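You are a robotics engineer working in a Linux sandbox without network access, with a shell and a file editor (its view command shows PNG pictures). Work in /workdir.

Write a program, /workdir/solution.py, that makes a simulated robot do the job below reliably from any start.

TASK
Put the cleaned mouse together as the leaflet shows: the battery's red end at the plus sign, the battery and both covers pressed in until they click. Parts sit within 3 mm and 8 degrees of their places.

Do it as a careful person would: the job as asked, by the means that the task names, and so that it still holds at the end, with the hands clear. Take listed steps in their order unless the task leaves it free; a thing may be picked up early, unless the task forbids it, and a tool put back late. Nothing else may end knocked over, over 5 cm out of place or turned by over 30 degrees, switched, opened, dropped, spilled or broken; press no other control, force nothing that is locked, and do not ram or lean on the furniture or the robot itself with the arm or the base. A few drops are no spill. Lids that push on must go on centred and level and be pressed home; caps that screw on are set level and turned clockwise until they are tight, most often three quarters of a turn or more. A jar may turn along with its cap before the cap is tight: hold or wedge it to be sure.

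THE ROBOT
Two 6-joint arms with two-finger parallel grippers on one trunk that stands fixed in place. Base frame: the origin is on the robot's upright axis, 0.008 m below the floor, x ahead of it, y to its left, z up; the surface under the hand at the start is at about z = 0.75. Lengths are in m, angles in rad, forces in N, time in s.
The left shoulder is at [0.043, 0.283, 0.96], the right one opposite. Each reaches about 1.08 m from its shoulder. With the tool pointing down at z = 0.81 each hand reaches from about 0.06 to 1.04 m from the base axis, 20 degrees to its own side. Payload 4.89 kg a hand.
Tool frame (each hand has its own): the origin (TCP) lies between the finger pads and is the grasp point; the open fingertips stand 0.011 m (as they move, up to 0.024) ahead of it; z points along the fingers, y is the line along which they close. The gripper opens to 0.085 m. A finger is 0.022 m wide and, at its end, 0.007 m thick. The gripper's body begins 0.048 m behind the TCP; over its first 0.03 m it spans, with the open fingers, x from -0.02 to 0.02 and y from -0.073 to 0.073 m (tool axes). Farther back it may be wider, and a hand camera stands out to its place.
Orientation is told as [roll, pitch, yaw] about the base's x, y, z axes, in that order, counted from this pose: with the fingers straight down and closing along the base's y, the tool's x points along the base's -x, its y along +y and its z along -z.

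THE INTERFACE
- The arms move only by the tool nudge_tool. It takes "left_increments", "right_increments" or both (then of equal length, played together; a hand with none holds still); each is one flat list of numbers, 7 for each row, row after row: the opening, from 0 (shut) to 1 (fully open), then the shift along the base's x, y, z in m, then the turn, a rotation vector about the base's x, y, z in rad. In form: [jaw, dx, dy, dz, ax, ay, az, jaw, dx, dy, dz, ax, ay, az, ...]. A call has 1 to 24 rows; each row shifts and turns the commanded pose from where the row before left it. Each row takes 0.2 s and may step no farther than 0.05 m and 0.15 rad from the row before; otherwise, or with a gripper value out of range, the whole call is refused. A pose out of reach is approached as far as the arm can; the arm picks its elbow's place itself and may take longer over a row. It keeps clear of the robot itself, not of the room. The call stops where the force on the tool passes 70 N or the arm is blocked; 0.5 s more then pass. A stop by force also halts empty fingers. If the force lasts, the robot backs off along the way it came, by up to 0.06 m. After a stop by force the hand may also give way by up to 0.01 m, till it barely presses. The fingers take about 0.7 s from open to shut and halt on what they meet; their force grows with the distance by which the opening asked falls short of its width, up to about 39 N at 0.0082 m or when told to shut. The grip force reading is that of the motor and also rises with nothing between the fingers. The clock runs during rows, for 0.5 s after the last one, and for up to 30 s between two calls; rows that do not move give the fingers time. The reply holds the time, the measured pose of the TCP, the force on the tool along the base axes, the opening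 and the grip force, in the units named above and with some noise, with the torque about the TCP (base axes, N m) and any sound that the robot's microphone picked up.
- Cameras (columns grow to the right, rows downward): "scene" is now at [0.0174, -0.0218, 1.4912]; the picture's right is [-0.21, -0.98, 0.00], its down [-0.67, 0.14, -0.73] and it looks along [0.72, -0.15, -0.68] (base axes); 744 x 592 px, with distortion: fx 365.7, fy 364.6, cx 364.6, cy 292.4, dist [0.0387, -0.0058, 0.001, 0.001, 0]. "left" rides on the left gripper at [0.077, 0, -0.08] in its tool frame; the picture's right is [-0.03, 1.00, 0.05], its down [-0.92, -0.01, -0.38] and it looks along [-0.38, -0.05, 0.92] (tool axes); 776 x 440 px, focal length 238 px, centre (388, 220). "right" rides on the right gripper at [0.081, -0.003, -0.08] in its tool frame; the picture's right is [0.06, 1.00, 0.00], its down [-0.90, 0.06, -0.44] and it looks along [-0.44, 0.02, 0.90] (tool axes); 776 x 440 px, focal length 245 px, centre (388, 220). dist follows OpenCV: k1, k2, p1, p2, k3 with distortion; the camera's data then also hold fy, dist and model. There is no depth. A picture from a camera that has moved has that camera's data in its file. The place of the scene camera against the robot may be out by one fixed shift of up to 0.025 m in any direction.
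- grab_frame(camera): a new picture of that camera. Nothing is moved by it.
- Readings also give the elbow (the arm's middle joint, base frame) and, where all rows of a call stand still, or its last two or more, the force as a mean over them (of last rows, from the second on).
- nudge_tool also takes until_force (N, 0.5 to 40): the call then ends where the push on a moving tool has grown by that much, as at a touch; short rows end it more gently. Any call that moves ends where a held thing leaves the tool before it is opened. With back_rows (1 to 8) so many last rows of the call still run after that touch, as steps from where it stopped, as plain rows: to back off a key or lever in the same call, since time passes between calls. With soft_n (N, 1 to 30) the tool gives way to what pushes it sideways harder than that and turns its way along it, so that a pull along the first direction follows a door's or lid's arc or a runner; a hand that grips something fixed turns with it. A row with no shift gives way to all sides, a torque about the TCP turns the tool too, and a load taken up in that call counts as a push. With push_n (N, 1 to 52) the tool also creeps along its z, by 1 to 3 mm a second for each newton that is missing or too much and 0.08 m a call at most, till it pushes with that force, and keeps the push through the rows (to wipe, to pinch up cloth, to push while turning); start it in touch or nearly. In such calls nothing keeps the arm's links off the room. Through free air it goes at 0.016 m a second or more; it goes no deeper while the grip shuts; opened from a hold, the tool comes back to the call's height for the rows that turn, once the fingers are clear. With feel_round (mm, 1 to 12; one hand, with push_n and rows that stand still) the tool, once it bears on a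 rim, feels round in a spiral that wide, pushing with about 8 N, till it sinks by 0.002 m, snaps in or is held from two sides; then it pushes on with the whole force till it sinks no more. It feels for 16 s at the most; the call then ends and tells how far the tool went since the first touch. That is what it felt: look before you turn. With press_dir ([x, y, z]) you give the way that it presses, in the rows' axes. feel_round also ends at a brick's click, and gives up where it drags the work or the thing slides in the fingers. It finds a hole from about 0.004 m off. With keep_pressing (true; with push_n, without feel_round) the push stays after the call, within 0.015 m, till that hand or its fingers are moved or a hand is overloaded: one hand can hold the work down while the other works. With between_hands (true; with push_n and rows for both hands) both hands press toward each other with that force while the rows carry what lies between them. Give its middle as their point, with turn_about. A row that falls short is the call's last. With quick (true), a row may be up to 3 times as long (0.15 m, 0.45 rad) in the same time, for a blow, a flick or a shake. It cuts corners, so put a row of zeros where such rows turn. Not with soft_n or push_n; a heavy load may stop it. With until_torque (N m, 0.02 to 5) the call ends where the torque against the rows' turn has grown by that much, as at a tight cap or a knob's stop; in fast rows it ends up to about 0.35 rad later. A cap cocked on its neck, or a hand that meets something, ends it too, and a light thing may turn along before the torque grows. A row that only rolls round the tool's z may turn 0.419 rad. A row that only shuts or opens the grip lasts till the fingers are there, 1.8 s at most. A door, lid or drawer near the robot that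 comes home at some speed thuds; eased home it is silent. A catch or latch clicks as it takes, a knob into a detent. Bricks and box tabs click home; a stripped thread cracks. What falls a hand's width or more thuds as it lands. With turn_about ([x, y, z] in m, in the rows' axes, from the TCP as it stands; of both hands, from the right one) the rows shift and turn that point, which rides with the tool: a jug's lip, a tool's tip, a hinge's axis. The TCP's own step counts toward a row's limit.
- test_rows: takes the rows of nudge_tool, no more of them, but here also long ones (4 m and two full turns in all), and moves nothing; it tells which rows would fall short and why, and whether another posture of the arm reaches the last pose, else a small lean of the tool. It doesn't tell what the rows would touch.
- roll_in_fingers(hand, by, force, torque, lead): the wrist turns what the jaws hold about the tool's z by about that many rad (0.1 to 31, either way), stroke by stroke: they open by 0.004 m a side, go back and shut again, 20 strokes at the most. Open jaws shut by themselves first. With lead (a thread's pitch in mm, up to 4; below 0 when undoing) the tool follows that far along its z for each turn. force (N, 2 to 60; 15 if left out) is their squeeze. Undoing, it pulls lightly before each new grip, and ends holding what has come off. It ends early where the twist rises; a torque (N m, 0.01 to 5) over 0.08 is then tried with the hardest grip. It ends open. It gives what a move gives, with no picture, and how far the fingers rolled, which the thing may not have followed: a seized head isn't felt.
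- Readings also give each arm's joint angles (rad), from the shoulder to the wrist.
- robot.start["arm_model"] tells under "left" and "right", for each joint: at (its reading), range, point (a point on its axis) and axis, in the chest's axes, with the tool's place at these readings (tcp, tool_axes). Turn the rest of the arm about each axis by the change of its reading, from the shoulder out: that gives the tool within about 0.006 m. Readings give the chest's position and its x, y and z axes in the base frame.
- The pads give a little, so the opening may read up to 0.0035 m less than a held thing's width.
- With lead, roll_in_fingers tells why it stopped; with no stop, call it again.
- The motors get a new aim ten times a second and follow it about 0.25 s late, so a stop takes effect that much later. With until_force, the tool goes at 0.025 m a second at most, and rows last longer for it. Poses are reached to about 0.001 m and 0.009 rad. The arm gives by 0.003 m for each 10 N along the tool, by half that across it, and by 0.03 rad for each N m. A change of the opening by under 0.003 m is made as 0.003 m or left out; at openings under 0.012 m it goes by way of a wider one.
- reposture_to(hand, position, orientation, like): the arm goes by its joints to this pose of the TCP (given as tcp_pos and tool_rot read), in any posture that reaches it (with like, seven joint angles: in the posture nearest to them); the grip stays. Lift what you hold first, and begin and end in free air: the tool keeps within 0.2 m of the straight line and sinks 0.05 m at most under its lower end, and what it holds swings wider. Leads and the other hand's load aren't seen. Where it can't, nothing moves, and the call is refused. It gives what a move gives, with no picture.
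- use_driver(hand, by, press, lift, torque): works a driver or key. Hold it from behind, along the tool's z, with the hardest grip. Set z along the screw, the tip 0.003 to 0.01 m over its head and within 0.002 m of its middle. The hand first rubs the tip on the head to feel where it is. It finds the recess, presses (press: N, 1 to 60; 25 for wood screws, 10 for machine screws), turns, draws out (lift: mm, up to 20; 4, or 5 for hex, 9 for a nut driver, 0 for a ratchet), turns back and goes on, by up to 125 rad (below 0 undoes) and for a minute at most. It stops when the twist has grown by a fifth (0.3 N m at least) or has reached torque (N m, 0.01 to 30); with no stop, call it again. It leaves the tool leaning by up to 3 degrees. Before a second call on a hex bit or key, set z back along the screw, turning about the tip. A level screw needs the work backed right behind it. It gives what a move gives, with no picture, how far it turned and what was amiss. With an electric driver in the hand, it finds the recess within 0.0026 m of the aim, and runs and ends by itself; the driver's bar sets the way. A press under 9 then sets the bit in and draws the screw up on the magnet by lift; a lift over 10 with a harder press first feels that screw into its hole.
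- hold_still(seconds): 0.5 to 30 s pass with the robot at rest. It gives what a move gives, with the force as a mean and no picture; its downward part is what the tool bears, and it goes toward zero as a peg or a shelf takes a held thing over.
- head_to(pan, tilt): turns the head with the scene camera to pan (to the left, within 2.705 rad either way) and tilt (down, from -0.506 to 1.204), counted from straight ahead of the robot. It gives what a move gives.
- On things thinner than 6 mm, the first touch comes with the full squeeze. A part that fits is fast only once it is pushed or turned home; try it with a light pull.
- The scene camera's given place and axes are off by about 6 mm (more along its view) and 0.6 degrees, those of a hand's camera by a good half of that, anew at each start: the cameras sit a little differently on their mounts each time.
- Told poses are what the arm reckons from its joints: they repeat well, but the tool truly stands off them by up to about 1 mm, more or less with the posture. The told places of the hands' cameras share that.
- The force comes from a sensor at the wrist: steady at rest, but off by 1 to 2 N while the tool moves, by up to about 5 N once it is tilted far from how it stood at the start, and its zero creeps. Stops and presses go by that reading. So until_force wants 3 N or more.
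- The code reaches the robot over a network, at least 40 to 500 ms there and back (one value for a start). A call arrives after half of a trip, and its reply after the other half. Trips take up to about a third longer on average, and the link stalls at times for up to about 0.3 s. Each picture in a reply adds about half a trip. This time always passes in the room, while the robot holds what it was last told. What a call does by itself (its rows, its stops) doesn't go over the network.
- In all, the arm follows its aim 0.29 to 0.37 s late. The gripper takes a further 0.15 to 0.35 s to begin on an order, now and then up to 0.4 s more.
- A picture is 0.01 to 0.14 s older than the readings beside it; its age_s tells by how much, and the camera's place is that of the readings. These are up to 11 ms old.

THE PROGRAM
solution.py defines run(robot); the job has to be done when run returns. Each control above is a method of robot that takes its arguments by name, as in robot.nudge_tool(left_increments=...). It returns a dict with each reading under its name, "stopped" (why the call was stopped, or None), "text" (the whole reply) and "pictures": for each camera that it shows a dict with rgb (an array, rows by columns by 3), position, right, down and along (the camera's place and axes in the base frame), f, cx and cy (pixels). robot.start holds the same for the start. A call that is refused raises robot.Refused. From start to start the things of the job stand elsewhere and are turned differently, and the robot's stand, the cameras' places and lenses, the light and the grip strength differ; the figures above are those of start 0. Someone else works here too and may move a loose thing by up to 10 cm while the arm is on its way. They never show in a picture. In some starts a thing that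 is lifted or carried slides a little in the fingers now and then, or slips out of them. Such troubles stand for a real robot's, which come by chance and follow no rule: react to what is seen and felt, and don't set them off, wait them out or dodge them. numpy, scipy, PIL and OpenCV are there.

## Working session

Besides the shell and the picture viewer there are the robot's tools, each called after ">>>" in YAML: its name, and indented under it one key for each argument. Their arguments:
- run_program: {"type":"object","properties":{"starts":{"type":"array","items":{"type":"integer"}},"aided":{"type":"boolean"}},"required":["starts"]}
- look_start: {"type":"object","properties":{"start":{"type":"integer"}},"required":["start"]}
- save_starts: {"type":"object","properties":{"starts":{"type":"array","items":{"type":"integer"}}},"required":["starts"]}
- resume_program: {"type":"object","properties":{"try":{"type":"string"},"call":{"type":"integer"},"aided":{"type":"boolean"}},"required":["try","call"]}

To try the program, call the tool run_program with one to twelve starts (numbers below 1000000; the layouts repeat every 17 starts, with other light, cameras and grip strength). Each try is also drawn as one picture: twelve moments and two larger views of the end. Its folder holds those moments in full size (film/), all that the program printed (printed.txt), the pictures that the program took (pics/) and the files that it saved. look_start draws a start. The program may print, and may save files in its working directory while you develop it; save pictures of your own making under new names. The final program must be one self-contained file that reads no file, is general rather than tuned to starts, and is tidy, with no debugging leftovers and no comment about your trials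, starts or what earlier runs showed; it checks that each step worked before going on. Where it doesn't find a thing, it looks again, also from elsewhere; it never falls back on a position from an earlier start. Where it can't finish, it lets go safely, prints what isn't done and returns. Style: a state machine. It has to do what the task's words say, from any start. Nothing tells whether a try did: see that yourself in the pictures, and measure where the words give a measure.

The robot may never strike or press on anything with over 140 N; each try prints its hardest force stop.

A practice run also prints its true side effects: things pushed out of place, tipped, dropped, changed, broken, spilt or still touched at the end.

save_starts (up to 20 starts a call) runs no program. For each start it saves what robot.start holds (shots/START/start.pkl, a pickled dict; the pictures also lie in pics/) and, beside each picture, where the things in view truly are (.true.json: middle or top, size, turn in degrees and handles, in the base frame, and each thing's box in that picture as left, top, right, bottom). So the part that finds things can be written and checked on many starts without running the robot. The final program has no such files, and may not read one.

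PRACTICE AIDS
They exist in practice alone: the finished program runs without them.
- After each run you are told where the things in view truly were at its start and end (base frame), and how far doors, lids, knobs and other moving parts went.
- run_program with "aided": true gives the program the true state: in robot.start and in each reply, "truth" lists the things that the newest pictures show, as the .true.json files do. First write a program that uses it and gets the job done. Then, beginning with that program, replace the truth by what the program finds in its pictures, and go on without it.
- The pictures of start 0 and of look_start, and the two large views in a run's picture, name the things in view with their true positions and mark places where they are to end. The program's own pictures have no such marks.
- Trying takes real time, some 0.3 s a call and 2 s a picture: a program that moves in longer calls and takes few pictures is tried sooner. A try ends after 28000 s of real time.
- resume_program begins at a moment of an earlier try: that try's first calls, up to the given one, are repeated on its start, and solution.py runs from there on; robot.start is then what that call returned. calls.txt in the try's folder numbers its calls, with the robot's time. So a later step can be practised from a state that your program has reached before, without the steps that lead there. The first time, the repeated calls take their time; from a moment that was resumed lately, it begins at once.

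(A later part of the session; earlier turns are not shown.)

```bash
cd /workdir && cat src/a_geom.py src/b_models.py
```

```text
"""Puts the wireless mouse together: board, wheel, battery, receiver, button cover, palm cover.

Every thing has a small 3D model. The models are fitted to the hand cameras' pictures to find
the things, to see how a part sits in the fingers, and to check each part in its seat.
"""
import collections
import enum
import functools
import itertools
import re
import typing

import cv2
import numpy as np
from scipy import ndimage
from scipy.spatial import ConvexHull
from scipy.spatial.transform import Rotation

MM = 0.001
X, Y, Z = np.eye(3)
TOOL_DOWN = np.diag([-1.0, 1.0, -1.0])
FULL_GAP = 0.085
TABLE_HEIGHT = 0.75  # roughly; the true height is measured
STEEPEST_TILT = 1.1


# ---------------------------------------------------------------------------------------------
# Geometry
# ---------------------------------------------------------------------------------------------

def unit(v):
    return v / np.maximum(np.linalg.norm(v, axis=-1, keepdims=True), 1e-12)


def length(v):
    return np.linalg.norm(v, axis=-1)


def wrap(angle):
    return (angle + np.pi) % (2 * np.pi) - np.pi


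def turn(vector):
    return Rotation.from_rotvec(vector).as_matrix()


def turn_vector(matrix):
    return Rotation.from_matrix(matrix).as_rotvec()


def angle_between(a, b):
    return np.arccos(np.clip(unit(a) @ unit(b), -1, 1))


def turn_onto(a, b):
    """The smallest rotation that takes direction a to direction b."""
    axis = np.cross(unit(a), unit(b))
    if length(axis) < 1e-9:
        axis = np.cross(a, X if abs(unit(a)[0]) < 0.9 else Y)
    return turn(unit(axis) * angle_between(a, b))


def in_front(points, margin=0.0):
    """Whether points lie over the stretch of table that the arms can work on."""
    return (np.abs(points[..., :2] - [0.82, 0]) < np.add([0.34, 0.75], margin)).all(-1)


class Pose:
    """A rigid transform, or an array of them: rotation R, then shift p."""

    def __init__(self, R=np.eye(3), p=(0, 0, 0)):
        self.R, self.p = np.array(R, float), np.array(p, float)

    def __matmul__(self, other):
        return Pose(self.R @ other.R, (self.R @ other.p[..., None])[..., 0] + self.p)

    def __getitem__(self, index):
        return Pose(self.R[index], self.p[index])

    @staticmethod
    def stack(poses):
        return Pose([pose.R for pose in poses], [pose.p for pose in poses])

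    def __call__(self, points):
        return np.asarray(points) @ self.R.T + self.p

    def local(self, points):
        return (np.asarray(points) - self.p) @ self.R

    def inverse(self):
        return Pose(self.R.T, -self.p @ self.R)

    def shifted(self, by):
        return Pose(self.R, self.p + by)

    def step_to(self, other):
        """Shift and rotation vector, in the outer axes, that lead to the other pose."""
        return np.r_[other.p - self.p, turn_vector(other.R @ self.R.T)]

    def stepped(self, step):
        return Pose(turn(step[3:6]) @ self.R, self.p + step[:3])


class Shape:
    """A union of convex solids, each given as (corners in mm, colour)."""

    def __init__(self, solids):
        self.solids = solids
        self.colours = np.array([colour for _, colour in solids])
        self.corners = np.vstack([corners for corners, _ in solids]) * MM
        self.planes, self.bounds = [], []
        ends, sides, triangles, first = [], [], [], 0
        for number, (corners, _) in enumerate(solids):
            hull = ConvexHull(np.asarray(corners) * MM)
            _, distinct = np.unique(hull.equations.round(6) + 0.0, axis=0, return_index=True)
            self.planes.append(hull.equations[distinct])
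            self.bounds.append((hull.min_bound, hull.max_bound))
            normals = hull.equations[:, :3]
            face, k = np.nonzero(hull.neighbors > np.arange(len(normals))[:, None])
            pairs = np.stack([normals[face], normals[hull.neighbors[face, k]]], 1)
            bent = (pairs[:, 0] * pairs[:, 1]).sum(1) < 1 - 1e-7
            pair_ends = np.c_[hull.simplices[face, (k + 1) % 3], hull.simplices[face, (k + 2) % 3]]
            ends.append(first + pair_ends[bent])
            sides.append(pairs[bent])
            triangles.append((first + hull.simplices, normals, np.full(len(normals), number)))
            first += len(corners)
        self.ends, self.sides = np.vstack(ends), np.vstack(sides)
        self.sharp = (self.sides[:, 0] * self.sides[:, 1]).sum(1) < 0.8
        self.triangles = [np.concatenate(column) for column in zip(*triangles)]
        self.middle = (self.corners.min(0) + self.corners.max(0)) / 2
        self.radius = length(self.corners - self.middle).max()
        self._skins = {}

    def wire(self):
        """The corners, and points along the sharp edges."""
        edge, part = self.along_edges(self.sharp, 2 * MM)
        start, end = self.corners[self.ends[edge].T]
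        return np.vstack([self.corners, start + (end - start) * part[:, None]])

    def cast(self, origin, rays):
        """Nearness (one over the ray's parameter, 0 for a miss) and colour of each first hit."""
        nearness, colour = np.zeros(len(rays), np.float32), np.zeros(len(rays), int)
        rays = np.ascontiguousarray(rays.T, np.float32)
        for planes, paint in zip(self.planes, self.colours):
            height = planes[:, :3] @ origin + planes[:, 3] + 1e-12
            facing = height > 0
            if not facing.any():
                continue
            slopes = (-planes[:, :3] / height[:, None]).astype(np.float32)
            enter = (slopes[facing] @ rays).min(0)
            hit = (enter > nearness) & (enter > (slopes[~facing] @ rays).max(0))
            nearness[hit], colour[hit] = enter[hit], paint
        return nearness, colour

    def distance(self, points, reach):
        """A lower bound of each point's signed distance, capped at reach."""
        result = np.full(len(points), reach)
        for planes, (low, high) in zip(self.planes, self.bounds):
            boxed = np.maximum(low - points, points - high).max(1)
            near = np.flatnonzero(boxed < result)
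            if len(near):
                outside = (points[near] @ planes[:, :3].T + planes[:, 3]).max(1)
                result[near] = np.minimum(result[near], np.maximum(outside, boxed[near]))
        return result

    def skin(self, count):
        """Points spread evenly over the outside: places, normals, colours, area of each."""
        if count not in self._skins:
            corners, normals, solid = self.triangles
            a, b, c = self.corners[corners].transpose(1, 0, 2)
            area = np.cumsum(length(np.cross(b - a, c - a)) / 2)
            steps = np.arange(count) + 0.5
            pick = np.searchsorted(area, steps / count * area[-1])
            u, v = np.sqrt(steps * 0.7548777 % 1)[:, None], (steps * 0.5698403 % 1)[:, None]
            points = a[pick] * (1 - u) + b[pick] * u * (1 - v) + c[pick] * u * v
            bare = self.distance(points + 0.02 * MM * normals[pick], MM) > 0
            self._skins[count] = (points[bare], normals[pick][bare],
                                  self.colours[solid[pick]][bare], area[-1] / count)
        return self._skins[count]

    def along_edges(self, chosen, spacing):
        """Even samples along the chosen edges: each one's edge and its fraction of that edge."""
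        chosen = np.flatnonzero(chosen)
        lengths = length(np.subtract(*self.corners[self.ends[chosen].T]))
        total = np.cumsum(lengths)
        marks = np.arange(spacing / 2, lengths.sum() - 1e-9, spacing)
        which = np.searchsorted(total, marks)
        return chosen[which], 1 - (total[which] - marks) / lengths[which]


class Body:
    """A shape with a pose and a size factor."""

    def __init__(self, shape, pose, scale=1.0):
        self.shape, self.pose, self.scale = shape, pose, scale

    def at(self, pose):
        return Body(self.shape, pose, self.scale)

    def world(self, points):
        return self.pose(np.asarray(points) * self.scale)

    @property
    def middle(self):
        return self.world(self.shape.middle)

    @property
    def radius(self):
        return self.shape.radius * self.scale

    def corners(self):
        return self.world(self.shape.corners)

    @property
    def bottom(self):
        return self.corners[:, 2].min()

    @property
    def top(self):
        return self.corners[:, 2].max()

    def distance(self, points, reach):
        result = np.full(len(points), reach)
        near = length(points - self.middle) < self.radius + reach
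        if near.any():
            local = self.pose.local(points[near]) / self.scale
            result[near] = self.shape.distance(local, reach / self.scale) * self.scale
        return result

    def clearance(self, others, reach):
        """The gap to the nearest of other bodies, capped at reach; below zero where they overlap."""
        gap, corners = reach, self.corners
        for other in others:
            low = np.maximum(corners.min(0), other.corners.min(0)) - reach
            high = np.minimum(corners.max(0), other.corners.max(0)) + reach
            for a, b in ((self, other), (other, self)) if (low < high).all() else ():
                points = a.world(a.shape.wire)
                points = points[((points > low) & (points < high)).all(1)]
                gap = b.distance(points, reach).min(initial=gap)
        return gap


def cast(bodies, origin, rays):
    """Index of the body (-1 for none) and colour that each unit ray meets first."""
    nearness = np.zeros(len(rays))
    owner, colour = np.full(len(rays), -1), np.zeros(len(rays), int)
    for index, body in enumerate(bodies):
        offset = body.middle - origin
        near = np.flatnonzero(offset @ offset - (rays @ offset) ** 2 < body.radius ** 2)
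        if len(near):
            met, paint = body.shape.cast(body.pose.local(origin) / body.scale,
                                         rays[near] @ body.pose.R / body.scale)
            first = met > nearness[near]
            hit = near[first]
            nearness[hit], owner[hit], colour[hit] = met[first], index, paint[first]
    return owner, colour


# ---------------------------------------------------------------------------------------------
# Models, in mm at nominal size. The mouse's x points to its front and its z points up.
# ---------------------------------------------------------------------------------------------

MAT, BLACK, GREY, WHITE, RED, ORANGE, GREEN, TEAL, INK, WOOD, STEEL, UNSURE = range(12)
PAINTS, SPREADS = np.hsplit(np.array([
    # red, green and blue as multiples of the mat's; spreads of log brightness, red and blue
    [0.90, 0.90, 0.90, 0.16, 0.030, 0.030],
    [0.28, 0.28, 0.28, 0.42, 0.090, 0.060],
    [0.70, 0.70, 0.70, 0.40, 0.050, 0.050],
    [1.35, 1.30, 1.22, 0.32, 0.045, 0.040],
    [1.25, 0.47, 0.44, 0.35, 0.220, 0.170],
    [1.33, 0.71, 0.29, 0.35, 0.150, 0.230],
    [0.32, 0.61, 0.38, 0.35, 0.200, 0.110],
    [0.38, 0.78, 0.80, 0.35, 0.210, 0.080],
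    [0.26, 0.53, 0.52, 0.25, 0.160, 0.080],
    [1.10, 0.97, 0.78, 0.30, 0.035, 0.065],
    [0.58, 0.58, 0.57, 0.20, 0.035, 0.035],
    [0.90, 0.90, 0.90, 1.00, 1.000, 1.000]], np.float32), 2)


def box(x0, x1, y0, y1, z0, z1):
    return np.array(list(itertools.product((x0, x1), (y0, y1), (z0, z1))), float)


def lathe(profile, axis, centre=(0, 0, 0), sides=16):
    """Corners of a solid of revolution, from (height, radius) pairs along an axis."""
    angles = np.arange(sides) * 2 * np.pi / sides
    rings = [np.c_[np.full(sides, h), r * np.cos(angles), r * np.sin(angles)] for h, r in profile]
    return np.roll(np.vstack(rings), axis, 1) + centre


def mirrored(corners, colour):
    return [(corners, colour), (corners * [1, -1, 1], colour)]


def base_shape():
    half = np.array([(-58.15, 13.1), (-54.55, 18.85), (-49.0, 22.95), (-38.8, 26.6), (-22.75, 28.8),
                     (4.8, 29.2), (22.75, 28.75), (46.2, 24.45), (54.1, 19.65), (58.2, 13.2)])
    outline = np.vstack([half, half[::-1] * [1, -1]])
    inward = unit(np.roll(outline, -1, 0) - outline)[:, ::-1] * [1, -1]
    mitre = inward + np.roll(inward, 1, 0)
    mitre /= (mitre * inward).sum(1)[:, None]
    rings = np.array([np.c_[outline + mitre * inset, np.full(len(outline), z)]
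                      for inset, z in [(1.95, 0), (0, 3.1), (0, 9.9), (3.1, 13), (4.4, 13), (4.4, 0)]])
    floor = 3.0
    printed = (floor, 3.5)
    solids = [(rings[:, [i - 1, i]].reshape(-1, 3), BLACK) for i in range(len(outline))]
    solids += [(np.vstack([rings[-1], rings[-1] + [0, 0, floor]]), BLACK),
               (box(2, 10, -25, 25, 0, 13.2), BLACK)]
    solids += mirrored(lathe([(floor, 1.67), (8, 1.67)], 2, (19.05, 12, 0), 8), UNSURE)
    solids += mirrored(lathe([(8, 1.67), (9.95, 0.75)], 2, (19.05, 12, 0), 12), GREY)
    for side in (1, -1):
        for heights, colour in (((floor, 11.75), BLACK), ((11.75, 11.8), GREY)):
            socket = [box(-8.12, 8.12, side * 2.67, side * 4.4, *heights),
                      box(side * 6.39, side * 8.12, -4.39, 4.39, *heights)]
            solids += [(wall + [-23.5, 16, 0], colour) for wall in socket]
        solids += [(box(side * 24.6, side * 27.6, -5, 5, floor, 14.6) + [-25, -4, 0], UNSURE)]
        for flank in (1, -1):
            clip = box(-2.4, 2.4, -1, 1, floor, 12.5) + [-25 + side * 17.7, -4 + flank * 8.4, 0]
            letter = [(-24.58 + side * 3.42 + flank * spread + edge, y, z) for z in printed
                      for spread, y in ((2.41, -7.03), (0.2, -0.82)) for edge in (-0.62, 0.62)]
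            solids += [(clip, BLACK), (np.array(letter), WHITE)]
    plus = [(box(-a, a, -b, b, *printed) + [-7.1, -3.32, 0], RED) for a, b in ((4.63, 1.04), (1.04, 4.63))]
    return Shape([*solids, *plus, (box(-45.95, -39.75, -4.82, -3.2, *printed), WHITE)])


def board_shape():
    solids = [(box(-17, 17, -18, 18, 0, 2), GREEN), (box(-15.45, -7.5, -5, 5, 2, 4.05), BLACK)]
    solids += mirrored(lathe([(-0.01, 2), (2.01, 2)], 2, (-11, 12, 0), 8), UNSURE)
    solids += mirrored(box(2.15, 14.85, 10.55, 16.15, 2, 8.5), BLACK)
    solids += mirrored(box(10.6, 12.6, 12.05, 14.8, 8.5, 9.4), RED)
    solids += mirrored(box(-0.45, 8.55, 5.6, 9.2, 2, 16.4), WHITE)
    prong = [(2.4, 16.4), (4.5, 16.4), (4.5, 21.3), (3.8, 21.3), (2.4, 20.05)]
    for side in (1, -1):
        corners = [(4.05 + side * x, y, z) for x, z in prong for y in (5.6, 9.2)]
        solids += mirrored(np.array(corners), WHITE)
    return Shape(solids)


def wheel_shape():
    tyre = lathe([(-3.5, 9.4), (-1.95, 11), (1.95, 11), (3.5, 9.4)], 1, sides=32)
    return Shape([(tyre, ORANGE), *mirrored(lathe([(3.5, 3), (5, 3)], 1), WHITE),
                  *mirrored(lathe([(5, 2), (9.5, 2)], 1), WHITE)])


def battery_shape():
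    return Shape([(lathe([(-24.9, 6.45), (-24.35, 7), (8.05, 7)], 0, sides=32), WHITE),
                  (lathe([(8.05, 7), (22.95, 7), (23.5, 6.45)], 0, sides=32), RED),
                  (lathe([(23.5, 5.5), (25.05, 2.6)], 0), UNSURE),
                  (lathe([(-24.95, 5.5), (-24.9, 5.5)], 0), UNSURE)])


def receiver_shape():
    cap = [box(-7.1, 7.1, -2.65, 2.65, 12.6, 19.85), box(-6.55, 6.55, -3.2, 3.2, 12.6, 19.85),
           box(-6.55, 6.55, -2.65, 2.65, 12.05, 20.4)]
    return Shape([(np.vstack(cap), BLACK), (box(-6, 6, -2.25, 2.25, 0, 12.05), STEEL)])


def dome(sections):
    """Corners of a cover, from (x, height) pairs."""
    angles = np.linspace(0, np.pi, 25)
    across = np.r_[1, np.sign(np.cos(angles)) * np.abs(np.cos(angles)) ** 0.755, -1]
    rings = []
    for x, height in sections:
        half_width = 28.75 * (1 - abs(x / 59.5) ** 3.2) ** (1 / 3.2)
        up = np.r_[0, 4.85 + (height - 4.85) * np.abs(np.sin(angles)) ** 0.755, 0]
        rings.append(np.c_[np.full(len(up), x), half_width * across, up])
    return np.vstack(rings)


def button_cover_shape():
    sections = [(6.1, 26.65), (14, 25.25), (22.7, 23.2), (30, 21.1), (38, 18.4),
                (45.3, 15.6), (50, 13.55), (53.5, 11.85), (56, 10.55), (57.9, 9.5)]
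    slot = [(x, y, height + z) for x, height in sections[2:6] for y in (-4.6, 4.6) for z in (-0.25, 0.03)]
    return Shape([(dome(sections), TEAL), (np.array(slot), BLACK)])


def palm_cover_shape():
    sections = [(-57.95, 11.5), (-56, 13.95), (-53, 17.0), (-49, 20.0), (-44, 22.45),
                (-38, 24.35), (-30, 26.25), (-22, 27.45), (-13, 28.0), (-4, 27.85), (5.7, 26.75)]
    return Shape([(dome(sections), TEAL)])


def rest_shape():
    return Shape([(box(-98, 98, -40, 40, 0, 16), WOOD)])


def leaflet_shape():
    """The leaflet's stand, facing along -x, with the two large drawings of the finished mouse."""
    def on_page(x, z, proud):
        return np.c_[np.multiply(z, 0.53) - proud, np.negative(x), z]

    angles = np.arange(20) * np.pi / 10
    across, up = (np.sign(wave) * np.abs(wave) ** 0.7 for wave in (np.cos(angles), np.sin(angles)))
    ovals = [(58 * across - 2, 48 + 27 * up - 14 * across), (61 * across + 133, 42 + 27 * up)]
    stand = np.vstack([box(0, 192, -211, 211, 0, 0), on_page([-211, 211], [265, 265], 0)])
    drawings = [np.vstack([on_page(x, z, 0), on_page(x, z, 0.3)]) for x, z in ovals]
    return Shape([(stand, WHITE), *zip(drawings, (INK, TEAL))])


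def tip_reach(gap):
    """How far the fingertips stand ahead of the TCP at an opening."""
    return np.sqrt(0.0575 ** 2 - (gap / 2 - 0.0055) ** 2) - 0.0333


@functools.lru_cache(maxsize=None)
def gripper_shape(gap_in_tenths):
    """The gripper with its camera and wrist, in the tool's frame; the opening is in 0.1 mm."""
    face = gap_in_tenths / 20
    tip = tip_reach(gap_in_tenths * MM / 10) / MM

    def link(half_width, *joints):
        return np.vstack([lathe([(-half_width, 7), (half_width, 7)], 0, (0, y, z), 8)
                          for y, z in joints])

    knuckle, elbow = (face + 7.5, tip - 44.5), (face + 25.5, tip - 51)
    return Shape([*mirrored(box(-11, 11, face, face + 0.5, tip - 37.5, tip), BLACK),
                  *mirrored(box(-11.2, 11.2, face + 0.2, face + 7.5, tip - 37.5, tip + 0.01), UNSURE),
                  *mirrored(box(-8, 8, face + 7.5, face + 13, tip - 44, tip - 12), UNSURE),
                  *mirrored(link(19, knuckle, (13.2, -77.5)), UNSURE),
                  *mirrored(link(14, knuckle, elbow, (55 + face / 6, -64 - face * 0.55)), UNSURE),
                  (np.vstack([box(-20, 20, -24, 24, -53, -52), box(-38, 38, -42, 42, -200, -85)]), UNSURE),
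                  (lathe([(-300, 62), (-180, 62)], 2, sides=8), UNSURE),
                  (box(55, 110, -26, 26, -120, -66), UNSURE)])


def gripper(pose, gap):
    return Body(gripper_shape(round(max(gap, 0) * 10 / MM)), pose)


def spins(axis, count):
    return turn(np.outer(np.arange(count) * 2 * np.pi / count, axis))


class Pinch(typing.NamedTuple):
    """A way to take a thing: where, along which axis, how wide it is there, how deep the tips go."""
    point: tuple
    axis: np.ndarray
    width: float
    depths: tuple
    cost: float = 0.0


class Kind:
    """What is known about a thing before it is seen."""

    def __init__(self, name, shape, colour, pinches=(), seat=(0, 0, 0), round_about=None,
                 reversible=False, lies_flat=False, lead=0.0, proud=1.8, press=None):
        self.name, self.shape, self.colour, self.pinches = name, shape, colour, pinches
        self.seat, self.press = np.multiply(seat, MM), press
        self.lead = lead * MM  # the height over its seat at which it is still free
        self.proud = proud * MM  # the most that it stands over its seat once it has gone in
        self.round_about, self.reversible, self.lies_flat = round_about, reversible, lies_flat
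        points, normals, colours, _ = shape.skin(3000)
        patch = points[(colours == colour) & (normals[:, 2] > (0 if lies_flat else -2))]
        self.heart = patch.mean(0)  # the middle of the colour that it is known by
        self.patch_area = ConvexHull(patch, qhull_options="QJ").area / 4

    @functools.lru_cache(maxsize=None)
    def twins(self, count=180):
        """The turns that leave it looking and fitting the same."""
        rolls = spins(Z, 1) if self.round_about is None else spins(self.round_about, count)
        return np.vstack([flip @ rolls for flip in spins(Z, 2 if self.reversible else 1)])

    def nearest_twin(self, rotation, wanted):
        return rotation @ self.twins()[np.einsum("ij,nij->n", rotation.T @ wanted, self.twins()).argmax()]

    def angle(self, a, b):
        """The angle between two orientations, twins counting as one."""
        return np.arccos(np.clip(((self.nearest_twin(a, b) * b).sum() - 1) / 2, -1, 1))

    def uprightest(self, pose):
        return Pose(self.nearest_twin(pose.R, np.outer(Z, Z) + 1e-3 * pose.R), pose.p)


class Press(typing.NamedTuple):
    """How a part is pressed home: the fingertips' middle over it, their opening, whether it clicks."""
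    point: tuple
    gap: float
    clicks: bool


REST = Kind("parts rest", rest_shape(), WOOD, reversible=True, lies_flat=True)
LEAFLET = Kind("leaflet", leaflet_shape(), INK, lies_flat=True)
BASE = Kind("base", base_shape(), BLACK, lies_flat=True, pinches=[
    Pinch((0, 0, 6.5), Y, 58.3, (4.5, 3)), Pinch((-15, 0, 6.5), Y, 58, (4.5,), 1),
    Pinch((15, 0, 6.5), Y, 58, (4.5,), 1)])
BOARD = Kind("circuit board", board_shape(), GREEN, seat=(30.05, 0, 3), lead=11, pinches=[
    Pinch((4.05, 0, 17), Y, 18.4, (5.5, 3)), Pinch((4.05, 0, 17), X, 9, (5.5, 3), 0.5),
    Pinch((0, 0, 2), Y, 36, (4, 1.3), 2), Pinch((0, 0, 2), X, 34, (4, 1.3), 2)])
WHEEL = Kind("scroll wheel", wheel_shape(), ORANGE, seat=(34.1, 0, 21.4), lead=8, round_about=Y,
             reversible=True, pinches=[
    Pinch((0, 0, 7), Y, 7, (2.7,)), Pinch((0, 0, 0), X, 22, (4.5, 3), 0.5),
    Pinch((0, 0, 0), Y, 19, (4,), 2)])
BATTERY = Kind("battery", battery_shape(), RED, seat=(-25, -4, 10), lead=13, proud=6.5, round_about=X,
               press=Press((0, 0), 0, True), pinches=[
    Pinch((0, 0, 0), Y, 14, (4, 2.5)), Pinch((-13, 0, 0), Y, 14, (4,), 1.5),
    Pinch((13, 0, 0), Y, 14, (4,), 1.5), Pinch((0, 0, 0), X, 50, (5, 3.5), 2)])
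RECEIVER = Kind("receiver", receiver_shape(), BLACK, seat=(-23.5, 16, 3), lead=11, proud=4, reversible=True,
                press=Press((0, 0), 0, False), pinches=[
    Pinch((0, 0, 16.2), Y, 6.4, (3.5, 2)), Pinch((0, 0, 16.2), X, 14.2, (3.5, 2, 1), 0.3)])
BUTTON_COVER = Kind("button cover", button_cover_shape(), TEAL, seat=(0, 0, 10), lead=9, proud=3.5,
                    press=Press((39, 0), 16, True), pinches=[
    Pinch((15, 0, 4.5), Y, 57.4, (3.2, 1.5)), Pinch((32, 0, 7.5), X, 51.8, (5, 2), 2)])
PALM_COVER = Kind("palm cover", palm_cover_shape(), TEAL, seat=(0, 0, 10), lead=9, proud=3.5,
                  press=Press((-33, 0), 0, True), pinches=[
    Pinch((-8, 0, 4.5), Y, 57.5, (3.2, 1.5)), Pinch((-26.1, 0, 7.5), X, 63.7, (5, 2), 2)])
PARTS = [BOARD, WHEEL, BATTERY, RECEIVER, BUTTON_COVER, PALM_COVER]  # in the leaflet's order


@functools.lru_cache(maxsize=None)
def base_with(parts):
    """The base as it looks with some parts in their seats."""
    solids = [(corners + part.seat / MM, colour) for part in (BASE, *parts)
              for corners, colour in part.shape.solids]
    return Kind(BASE.name, Shape(solids), TEAL if BUTTON_COVER in parts else BLACK, lies_flat=True)
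```

```bash
cd /workdir && cat src/c_vision.py src/d_robot.py
```

```text
# ---------------------------------------------------------------------------------------------
# Seeing
# ---------------------------------------------------------------------------------------------

# How far a fit may stray from its first guess: three shifts and three turns.
ANYHOW = (0.01, 0.01, 0.01, 0.2, 0.2, 0.2)
LEVEL = (0.01, 0.01, 0.01, 0.003, 0.003, 0.2)
SLIDING = (0.003, 0.003, 0.00003, 0.001, 0.001, 0.05)
HELD_FAST = (0.00015, 0.0003, 0.0005, 0.003, 0.004, 0.005)
SLIPPED = (0.0015, 0.0003, 0.005, 0.003, 0.2, 0.005)


def camera_pose(picture):
    axes = np.c_[picture["right"], picture["down"], picture["along"]]
    return Pose(turn(turn_vector(axes)), picture["position"])


def hues(colours):
    """Log brightness, and log red and blue against green."""
    red, green, blue = np.moveaxis(np.log(np.maximum(colours, np.float32(0.22)) + np.float32(0.08)), -1, 0)
    return np.stack([(red + green + blue) / 3, red - green, blue - green], -1)


class View:
    """One picture of a hand camera, with its colours told as multiples of the mat's."""

    GRID = 4

    def __init__(self, hand, picture, of_load=False):
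        self.hand, self.told = hand, camera_pose(picture)
        self.focal, self.centre = picture["f"], np.array([picture["cx"], picture["cy"]]) - 0.5
        self.size = picture["rgb"].shape[1::-1]
        self.tool = self.told @ hand.mount.inverse()
        self.in_the_way = hand.bodies(self.tool)[:1 if of_load else 2]
        rgb = picture["rgb"].astype(np.float32)
        small = cv2.resize(rgb, None, fx=1 / self.GRID, fy=1 / self.GRID, interpolation=cv2.INTER_AREA)
        grid = small.shape[:2]
        rays = self.rays((np.indices(grid)[::-1].reshape(2, -1).T + 0.5) * self.GRID - 0.5)
        free = cast(self.in_the_way, self.pose.p, rays)[0].reshape(grid) < 0
        free = ndimage.binary_erosion(free, border_value=1)
        self.free = cv2.resize(free.astype(np.uint8), self.size, interpolation=cv2.INTER_NEAREST)
        self.free[[0, -1]] = self.free[:, [0, -1]] = 0
        on_table = in_front(self.meet(rays, TABLE_HEIGHT), -0.12).reshape(grid)
        self.image = rgb / self.mat_colour(small + 1, free, free & on_table)
        self.hues = hues(cv2.GaussianBlur(self.image, (0, 0), 0.7))
        self._likeness = {}

    def mat_colour(self, small, free, likely):
        """The mat's colour as it would show at each pixel: the commonest colour on the table."""
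        sample = small[likely if likely.sum() > 400 else free]
        if len(self.hand.tints) >= 3:
            off = length(unit(sample) - np.median(self.hand.tints, 0))
            sample = sample[off < max(0.025, np.percentile(off, 5) + 1e-6)]
        sample = sample[::len(sample) // 400 + 1]
        marks = hues(sample / sample.mean()) / [0.25, 0.03, 0.03]
        alike = length(marks[:, None] - marks) < 1
        colour = np.median(sample[alike[alike.sum(1).argmax()]], 0)
        self.hand.tints.append(unit(colour))
        weight = (free & (length(hues(small / colour) / [0.45, 0.05, 0.05]) < 1))[..., None]
        blurred = cv2.GaussianBlur(np.dstack([small * weight, weight]), (0, 0), 10)
        return cv2.resize((blurred[..., :3] + 0.03 * colour) / (blurred[..., 3:] + 0.03), self.size)

    @property
    def pose(self):
        return self.told @ self.hand.mount_error

    def project(self, points):
        local = self.pose.local(points)
        return local[..., :2] / np.maximum(local[..., 2:], MM) * self.focal + self.centre

    def rays(self, pixels):
        return unit(np.c_[(pixels - self.centre) / self.focal, np.ones(len(pixels))]) @ self.pose.R.T

    def meet(self, rays, height):
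        """Where rays meet a level plane."""
        eye = self.pose.p
        return eye + rays * ((height - eye[2]) / np.minimum(rays[:, 2:], -1e-3))

    def read(self, layer, pixels):
        column, row = (np.clip(pixels[..., k] + 0.5, 0, self.size[k] - 1).astype(int) for k in (0, 1))
        return layer[row, column]

    def shows(self, points):
        return self.read(self.free, self.project(points)) > 0

    def likeness(self, colour):
        """For each pixel: 1 where it surely has the colour, -1 where surely not, 0 where hidden."""
        def density(paint, glare=0.0):
            sheen, narrowing = np.float32(1.2 * glare), np.float32([1, 1 - glare, 1 - glare])
            misfit = (self.hues - hues(PAINTS[paint] * (1 - glare) + sheen)) / (SPREADS[paint] * narrowing ** 2)
            return np.exp(-0.5 * np.minimum(np.einsum("ijk,ijk->ij", misfit, misfit), 60))

        if colour not in self._likeness:
            own, other = density(colour), density(MAT) + 0.03
            if colour in (RED, ORANGE, GREEN, TEAL):
                own += 0.5 * density(colour, glare=0.35)
            self._likeness[colour] = (own - other) / (own + other) * self.free
        return self._likeness[colour]

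    def blobs(self, colour):
        """Rays to the patches of a colour, and the solid angle of each."""
        mask = (self.likeness(colour) > 0).astype(np.uint8)
        _, _, stats, centres = cv2.connectedComponentsWithStats(mask)
        rays = self.rays(centres[1:])
        return rays, stats[1:, cv2.CC_STAT_AREA] * (rays @ self.pose.R[:, 2]) ** 3 / self.focal ** 2

    def overlap(self, body, rotations, places, count=400):
        """For many poses of a body: the area that shows its colours, less the area that doesn't."""
        points, normals, colours, area = body.shape.skin(count)
        pose = self.pose
        rotations = (pose.R.T @ rotations).astype(np.float32).transpose(0, 2, 1)
        places = pose.local(places).astype(np.float32)[:, None]
        total = np.zeros(len(places))
        for colour in set(colours) - {UNSURE}:
            local = (points[colours == colour] * body.scale).astype(np.float32) @ rotations + places
            facing = -np.einsum("npk,npk->np", normals[colours == colour].astype(np.float32) @ rotations, local)
            pixels = local[..., :2] * (self.focal / np.maximum(local[..., 2:], MM)) + self.centre
            total += (np.maximum(facing, 0) * self.read(self.likeness(colour), pixels)).sum(1)
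        distances = length(places[:, 0])
        return total * area * distances.mean() ** 2 / distances ** 3

    def outline(self, body, others):
        """Samples of the body's visible colour edges: points, pixels, normals and colour steps."""
        shape = body.shape
        eye = body.pose.local(self.pose.p) / body.scale
        start, end = shape.corners[shape.ends.T]
        facing = np.einsum("ekj,ej->ek", shape.sides, eye - start) > 0
        spacing = max(1.5 * length(eye - shape.middle) / self.focal, shape.radius / 40)
        edge, part = shape.along_edges((facing[:, 0] != facing[:, 1]) | (facing[:, 0] & shape.sharp), spacing)
        along = end[edge] - start[edge]
        points = body.world(start[edge] + along * part[:, None])
        pixels = self.project(points)
        normals = unit(self.project(points + 1e-5 * unit(along) @ body.pose.R.T) - pixels)[:, ::-1] * [-1, 1]
        beside = np.vstack([pixels + normals * offset for offset in (-1.3, -0.08, 0.08, 1.3)])
        colours = cast([body, *self.in_the_way, *others], self.pose.p, self.rays(beside))[1].reshape(4, -1)
        steps = PAINTS[colours[2]] - PAINTS[colours[1]]
        clear = ((colours[0] == colours[1]) & (colours[2] == colours[3]) & (colours != UNSURE).all(0)
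                 & (length(steps) > 0.2) & ((pixels > 4) & (pixels < np.subtract(self.size, 5))).all(1))
        return points[clear], pixels[clear], normals[clear], steps[clear]

    def find_edges(self, pixels, normals, steps, reach):
        """How far along its normal each colour step is really found, and how clearly (0 to 1)."""
        offsets = np.arange(-reach - 2, reach + 2.01, 0.5)
        lines = pixels[:, None] + normals[:, None] * offsets[:, None]
        aside = normals[:, None, ::-1] * [0.8, -0.8]
        profiles = sum(cv2.remap(self.image, (lines + k * aside).astype(np.float32), None, cv2.INTER_LINEAR,
                                 borderMode=cv2.BORDER_REPLICATE) for k in (-1, 0, 1)) / 3
        weights = steps - 0.8 * steps.mean(1, keepdims=True)
        weights /= (weights * steps).sum(1, keepdims=True)
        slopes = 2 * ndimage.gaussian_filter1d(np.einsum("nsc,nc->ns", profiles, weights), 1.4, order=1)
        peak = np.argmax((slopes * np.exp(-0.5 * (offsets / reach) ** 2))[:, 4:-4], 1) + 4
        before, at, after = (slopes[np.arange(len(peak)), peak + k] for k in (-1, 0, 1))
        fraction = np.clip(0.5 * (before - after) / np.minimum(before - 2 * at + after, -1e-6), -1, 1)
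        return offsets[peak] + 0.5 * fraction, np.clip(at / 0.15, 0, 1)

    def slide(self, body, reach):
        """The shift in pixels that lays the body's colours best over the picture's."""
        shifts = np.array(list(itertools.product(np.arange(-reach, reach + 1, 2.0), repeat=2)))
        pose = self.pose
        places = body.pose.p + shifts @ pose.R.T[:2] * pose.local(body.middle)[2] / self.focal
        overlap = self.overlap(body, np.tile(body.pose.R, (len(places), 1, 1)), places, 1500)
        return shifts[np.argmax(overlap - 1e-9 * length(shifts))]

    def equations(self, body, others, reach):
        """Edge misses, their weights, and how they follow the body's pose, the mount and the scale."""
        points, pixels, normals, steps = self.outline(body, others)
        if not len(points):
            return np.zeros(0), np.zeros(0), np.zeros((0, 14))
        shift = self.slide(body, reach) if reach > 8 else np.zeros(2)
        reach = min(reach, 8)
        misses, clearness = self.find_edges(pixels + shift, normals, steps, reach)
        local, arms = self.pose.local(points), points - body.pose.p
        in_camera = np.c_[normals, -(normals * local[:, :2]).sum(1) / local[:, 2]] * (self.focal / local[:, 2:])
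        in_world = in_camera @ self.pose.R.T
        slopes = np.c_[in_world, np.cross(arms, in_world), -in_camera, -np.cross(local, in_camera),
                       (arms * in_world).sum(1) / body.scale, unit(steps).sum(1) / np.sqrt(3)]
        return misses + normals @ shift, clearness ** 2 / (1 + (misses / (0.3 * reach)) ** 2), slopes

    def support(self, body, others):
        """For each sample of the body's outline, how well the picture bears it out (0 to 1)."""
        _, pixels, normals, steps = self.outline(body, others)
        if not len(pixels):
            return np.zeros(0)
        misses, clearness = self.find_edges(pixels, normals, steps, 3)
        return np.minimum(2 * clearness, 1) * np.exp(-0.5 * misses ** 2)


def normal_equations(body, views, others, reach):
    misses, weights, slopes = (np.concatenate(column) for column in
                               zip(*(view.equations(body, others, reach) for view in views)))
    return slopes.T @ (slopes * weights[:, None]), slopes.T @ (weights * misses)


def refine(body, views, others, spreads=ANYHOW, reaches=(6, 4, 3, 2), axes=np.eye(3), growth=1e-6):
    """Fit a body's edges to the pictures. The spreads tell how far it may be from where it is thought."""
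    both_axes, free = np.kron(np.eye(2), axes), [0, 1, 2, 3, 4, 5, 12]
    prior, start = np.diag(np.power([*spreads, growth], -2.0)), body
    prior[:6, :6] = both_axes @ prior[:6, :6] @ both_axes.T
    for reach in reaches:
        matrix, pull = normal_equations(body, views, others, reach)
        strayed = np.r_[start.pose.step_to(body.pose), body.scale - start.scale]
        step = np.linalg.solve(matrix[np.ix_(free, free)] + prior, pull[free] - prior @ strayed)
        body = Body(body.shape, body.pose.stepped(step), body.scale + step[6])
    return body


def fit_camera(body, views, others, spreads, growth):
    """Fit a body, its size and the true place of one hand's camera together."""
    hand = views[0].hand
    spreads = [*spreads, 0.002, 0.002, 0.003, 0.004, 0.004, 0.004, growth, 0.2]
    prior, total = np.diag(np.power(spreads, -2.0)), np.zeros(14)
    hand.mount_error = Pose()
    for reach in (24, 12, 6, 4, 3, 2, 2, 2):
        matrix, pull = normal_equations(body, views, others, reach)
        step = np.linalg.solve(matrix + prior, pull - prior @ total)
        total[:13] += step[:13]  # the last unknown only takes up how light bleeds over dark
        body = Body(body.shape, body.pose.stepped(step), body.scale + step[12])
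        hand.mount_error = Pose().stepped(total[6:12])
    return body


def support(body, views, others=()):
    """How well the worst of the pictures that show the body bears it out (0 to 1)."""
    marks = [view.support(body, others) for view in views]
    most = max(map(len, marks))
    return min((each.mean() for each in marks if len(each) > max(8, most / 4)), default=0.0)


def sightings(views, colour, area, low, high):
    """Places between two heights where several pictures show a patch of a colour, likeliest first."""
    eyes, rays, fits, owners = [], [], [], []
    for index, view in enumerate(views):
        directions, angles = view.blobs(colour)
        places = view.meet(directions, (low + high) / 2)
        misfit = np.log(angles * length(places - view.pose.p) ** 2 / area)
        for ray, size in zip(*(each[in_front(places) & (abs(misfit) < 1.5)] for each in (directions, misfit))):
            eyes.append(view.pose.p)
            rays.append(ray)
            fits.append(np.exp(-0.5 * size ** 2))
            owners.append(index)
    if not rays:
        return []
    eyes, rays, fits, owners = map(np.array, (eyes, rays, fits, owners))
    across = np.eye(3) - rays[:, :, None] * rays[:, None]
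    pulls = np.einsum("nij,nj->ni", across, eyes)
    a, b = np.nonzero((owners[:, None] < owners) | np.eye(len(rays), dtype=bool))
    level = 1e-3 * np.outer(Z, Z)
    places = np.linalg.solve(across[a] + across[b] + level,
                             (pulls[a] + pulls[b] + level[2] * (low + high) / 2)[..., None])[..., 0]
    places = places[in_front(places) & (places[:, 2] > low) & (places[:, 2] < high)]
    slack = 0.004 + 0.2 * np.sqrt(area)
    votes = fits * np.exp(-0.5 * (length(np.cross(places[:, None] - eyes, rays)) / slack) ** 2)
    shown = sum(view.shows(places) for view in views)
    found = []
    while len(places) and len(found) < 8:
        tally = sum(votes[:, owners == index].max(1) for index in set(owners)) - 0.2 * shown
        best = tally.argmax()
        if tally[best] < 0.05:
            break
        found.append(places[best])
        votes[:, votes[best] > 0.1 * fits] = 0
    return found


@functools.lru_cache(maxsize=None)
def orientations(lies_flat):
    """Orientations to try: the upright ones, and an even spread of all others."""
    steps = np.arange(90) + 0.5
    heights, around = 1 - 2 * steps / len(steps), steps * np.pi * (3 - np.sqrt(5))
    ups = np.c_[np.sqrt(1 - heights ** 2)[:, None] * np.c_[np.cos(around), np.sin(around)], heights]
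    return np.vstack([spins(Z, 72), *(spins(Z, 20) @ turn_onto(up, Z) for up in ups if not lies_flat)])


def merit(body, views, others):
    """How much of the pictures a body explains, by its areas and by its edges."""
    area = np.mean([view.overlap(body, body.pose.R[None], body.pose.p[None], 1500)[0] for view in views])
    edges = np.concatenate([view.support(body, others) for view in views])
    return np.sqrt(max(area, 0)) * (edges.mean() if len(edges) else 0)


def recognise(kind, scale, place, views, table, slack, others, growth, guesses):
    """The best fit of a thing whose colour shows at a place, however it lies, and the fit's merit."""
    body = Body(kind.shape, Pose(), scale)
    rim = kind.shape.corners[ConvexHull(kind.shape.corners).vertices] * scale

    def plausibility(rotations, places):
        lowest = ((rotations[:, 2] @ rim.T).min(1) + places[:, 2] - table) / slack
        on_table = np.exp(-0.5 * lowest ** 2)
        return 1 + 0.05 * on_table * (1 + (rotations[:, 2, 2] > 0.995)) + 0.1 * np.clip(lowest + 1, -5, 0)

    def score(rotations, places):
        overlap = sum(view.overlap(body, rotations, places) for view in views)
        return overlap + abs(overlap) * (plausibility(rotations, places) - 1)

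    def likeliest(rotations, scores, count):
        """The best distinct orientations, with some upright ones always among them."""
        order, kept = np.argsort(-scores), []
        for group, most in ((order[rotations[order, 2, 2] > 0.97], 2 + count // 5), (order, count)):
            for index in group[:20 * most]:
                if len(kept) < most and all(kind.angle(rotations[index], rotations[k]) > 0.4 for k in kept):
                    kept.append(index)
        return kept

    rotations = orientations(kind.lies_flat)
    if kind is LEAFLET:
        rotations = rotations[rotations[:, 0, 0] > 0.7]
    rotations = rotations[likeliest(rotations, score(rotations, place - rotations @ kind.heart * scale), 24)]
    hearts, count = np.tile(place, (len(rotations), 1)), len(rotations)
    random = np.random.default_rng(0)
    for size in (1, 0.8, 0.6, 0.4, 0.3, 0.2):
        jolts = random.normal(0, size, (40, 6)) * (np.arange(40) > 0)[:, None]
        turns = turn(jolts[:, 3:] * 0.12 * (Z if kind.lies_flat else 1))[:, None] @ rotations
        moved = hearts + jolts[:, None, :3] * (MM + 0.05 * np.sqrt(kind.patch_area))
        scores = score(turns.reshape(-1, 3, 3), (moved - turns @ kind.heart * scale).reshape(-1, 3))
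        best = scores.reshape(-1, count).argmax(0), np.arange(count)
        rotations, hearts, scores = turns[best], moved[best], scores.reshape(-1, count)[best]
    spreads = LEVEL if kind.lies_flat else ANYHOW
    fits = [refine(body.at(Pose(rotations[k], hearts[k] - rotations[k] @ kind.heart * scale)), views, others,
                   spreads, (8, 8, 6, 4, 3, 2), growth=growth)
            for k in likeliest(rotations, scores, 2 if kind.lies_flat else 6)]
    fits += [refine(guess, views, others, spreads, reaches, growth=growth)
             for guess in guesses for reaches in ((4, 3, 2), (16, 8, 6, 4, 3, 2))]
    merits = [merit(fit, views, others) * plausibility(fit.pose.R[None], fit.pose.p[None])[0] for fit in fits]
    return fits[np.argmax(merits)], max(merits)


# ---------------------------------------------------------------------------------------------
# The robot
# ---------------------------------------------------------------------------------------------

class Arm:
    """Kinematics of one arm: a turntable, three parallel hinges, a wrist bend and a wrist roll."""

    JOINTS = [0, 1, 3, 4, 5, 6]

    def __init__(self, model, chest):
        self.at = np.array(model["at"])[self.JOINTS]
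        self.limits = np.array(model["range"])[self.JOINTS]
        self.points = np.array(model["point"])[self.JOINTS] + chest
        self.axes = unit(np.array(model["axis"])[self.JOINTS])
        self.tool = Pose(turn(turn_vector(np.transpose(model["tool_axes"]))), model["tcp"] + chest)
        self.shoulder = self.points[0]

    def pose(self, joints):
        pose = Pose()
        for point, rotation in zip(self.points, turn(self.axes * (joints - self.at)[:, None])):
            pose = pose @ Pose(rotation, point - rotation @ point)
        return pose @ self.tool

    def joints(self, poses):
        """Joint angles for an array of poses, in the posture of the start.

        They are not finite where a pose is out of reach or would bring the wrist down on the table.
        """
        def angle_about(axis, a, b):
            return np.arctan2(np.cross(a, b) @ axis, (a * b).sum(-1) - (a @ axis) * (b @ axis))

        def flat(v):
            return v - np.multiply.outer(v @ hinge, hinge)

        points, axes = self.points, self.axes
        hinge, bend_axis, roll_axis = axes[1], axes[4], axes[5]
        home = points[5] + roll_axis * ((points[4] - points[5]) @ roll_axis)
        rotations = poses.R @ self.tool.R.T
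        wrist = poses.p + rotations @ (home - self.tool.p) - points[0]
        upper, lower = flat(points[2] - points[1]), flat(points[3] - points[2])
        with np.errstate(invalid="ignore"):
            aside = np.arccos((home - points[0]) @ hinge / length(wrist[:, :2]))
            swing = angle_about(Z, hinge, wrist) - aside * np.sign(angle_about(Z, hinge, home - points[0]))
            back = turn(np.outer(-swing, Z))
            rotations, wrist = back @ rotations, np.einsum("nij,nj->ni", back, wrist) + points[0]
            pointing = rotations @ roll_axis
            bend = np.arcsin(pointing @ hinge) - np.arcsin(roll_axis @ hinge)
            bend *= np.sign(np.cross(bend_axis, roll_axis) @ hinge)
            pitch = angle_about(hinge, roll_axis, pointing)
            pitched = turn(np.outer(pitch, hinge))
            roll = angle_about(roll_axis, np.einsum("nji,nj->ni", rotations, pitched @ bend_axis), bend_axis)
            forearm_end = wrist + pitched @ (points[3] - home)
            span = flat(forearm_end - points[1])
            folded = angle_about(hinge, upper, lower)
            cosine = (length(span) ** 2 - upper @ upper - lower @ lower) / (2 * length(upper) * length(lower))
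            elbow = np.sign(folded) * np.arccos(cosine) - folded
        stretched = upper + np.outer(np.cos(elbow), lower) + np.outer(np.sin(elbow), np.cross(hinge, lower))
        lift = angle_about(hinge, stretched, span)
        senses = np.r_[np.sign([axes[0] @ Z, 1, axes[2] @ hinge, axes[3] @ hinge]), 1, 1]
        joints = self.at + senses * np.c_[wrap(swing), lift, elbow, pitch - lift - elbow, bend, roll]
        joints[:, 5] = wrap(joints[:, 5])
        joints[forearm_end[:, 2] < TABLE_HEIGHT + 0.085] = np.nan
        return joints

    def strain(self, poses):
        """How awkward each of an array of poses is; infinite where it is not safely reached."""
        tilt = np.arccos(np.clip(-poses.R[..., 2, 2], -1, 1))
        steep, result = tilt < STEEPEST_TILT, np.full(tilt.shape, np.inf)
        if steep.any():
            joints = self.joints(poses[steep])
            elbow, bend, roll = joints.T[[2, 4, 5]]
            inside = ((joints > self.limits[:, 0] + 0.12) & (joints < self.limits[:, 1] - 0.12)).all(1)
            cost = 3 * tilt[steep] + 6 * np.maximum(0.65 - elbow, 0) + 0.05 * abs(roll) + np.maximum(abs(roll) - 2.6, 0)
            result[steep] = np.where(inside & (elbow > 0.35) & (np.sin(bend) > 0.4), cost, np.inf)
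        return result

    def distance(self, points):
        """The level distance from the shoulder."""
        return length((points - self.shoulder)[..., :2])

    def outward(self, point):
        return unit((point - self.shoulder) * [1, 1, 0])


class Blocked(Exception):
    """A move through free air was stopped."""


class Hand:
    """One arm with its gripper and its camera."""

    MOST_ROWS = 24

    def __init__(self, robot, name):
        self.robot, self.name = robot, name
        self.arm = Arm(robot.start["arm_model"][name], np.array(robot.start["chest position"]))
        self.side = np.sign(self.arm.shoulder[1])
        self.clicks = 0
        self.note(robot.start)
        self.aim, self.jaw = self.pose, min(self.gap, FULL_GAP)
        self.mount = self.pose.inverse() @ camera_pose(self.picture())
        self.mount_error, self.calibrated = Pose(), False
        self.tints = []
        self.load = None  # the body in the fingers, in the tool's frame

    def note(self, reply):
        rotation = Rotation.from_euler("xyz", reply[f"{self.name}_tool_rot"]).as_matrix()
        self.pose = Pose(rotation @ TOOL_DOWN, reply[f"{self.name}_tcp_pos"])
        self.gap = reply[f"{self.name}_finger_gap"]
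        self.force = np.array(reply[f"{self.name}_contact_force"])
        self.joints = np.array(reply[f"{self.name}_joint angles"])[Arm.JOINTS]
        self.clicks += len(re.findall(r"heard:.*(?:snap|click)", reply["text"]))

    def bodies(self, pose):
        """The gripper and its load, as they would stand at a pose."""
        return [gripper(pose, self.gap), *([self.load.at(pose @ self.load.pose)] if self.load else [])]

    def picture(self):
        return self.robot.grab_frame(camera=self.name)["pictures"][self.name]

    def look(self):
        return View(self, self.picture())

    def follow(self, poses, step=0.045, **options):
        """Go through the poses in straight lines; a repeated pose is a pause. Tells of a stop."""
        rows, previous = [], self.aim
        for pose in poses:
            change = previous.step_to(pose)
            count = int(max(1, np.ceil(length(change[:3]) / step), np.ceil(length(change[3:]) / 0.145)))
            rows += [[self.jaw / FULL_GAP, *(change / count)]] * count
            previous = pose
        for first in range(0, len(rows), self.MOST_ROWS):
            numbers = np.ravel(rows[first:first + self.MOST_ROWS]).tolist()
            reply = self.robot.nudge_tool(**{f"{self.name}_increments": numbers}, **options)
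            self.note(reply)
            if reply["stopped"]:
                self.aim = self.pose
                return reply["stopped"]
        self.aim = previous
        return None

    def glide(self, poses, step=0.045):
        """Follow poses through free air and come to rest."""
        stopped = self.follow([*poses, poses[-1]], step)
        if stopped:
            raise Blocked(stopped)
        miss = self.aim.step_to(self.pose)
        self.aim = self.aim.stepped(miss * (0.3 if length(miss[:3]) < 1.5 * MM else 1.0))

    def settle(self, goal):
        """Go straight to a pose and take out what the joints' friction leaves over."""
        self.glide([goal], 0.02)
        for _ in range(2):
            miss = self.pose.step_to(goal)
            if length(miss[:3]) < 0.6 * MM and length(miss[3:]) < 0.008:
                break
            self.glide([self.aim.stepped(0.7 * miss)])

    def feel(self, shift, force, step=MM):
        """Move slowly by a shift, or until the push has grown by a force. Tells whether it was stopped."""
        goal = self.aim.shifted(shift)
        return bool(self.follow([goal, goal], step, until_force=force))

    def open_to(self, gap):
        self.jaw = float(np.clip(gap, 0, FULL_GAP))
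        self.follow([self.aim, self.aim])

    def swing(self, start, goal):
        """Poses between two poses, with every joint turning evenly."""
        ends = self.arm.joints(Pose.stack([start, goal]))
        if not np.isfinite(ends[0]).all():
            ends[0] = self.joints
        if not np.isfinite(ends[1]).all():
            raise Blocked("out of reach")
        count = int(max(length(ends[1] - ends[0]) / 0.14, length(goal.p - start.p) / 0.04)) + 1
        return [self.arm.pose(joints) for joints in np.linspace(*ends, count + 1)[1:-1]]
```

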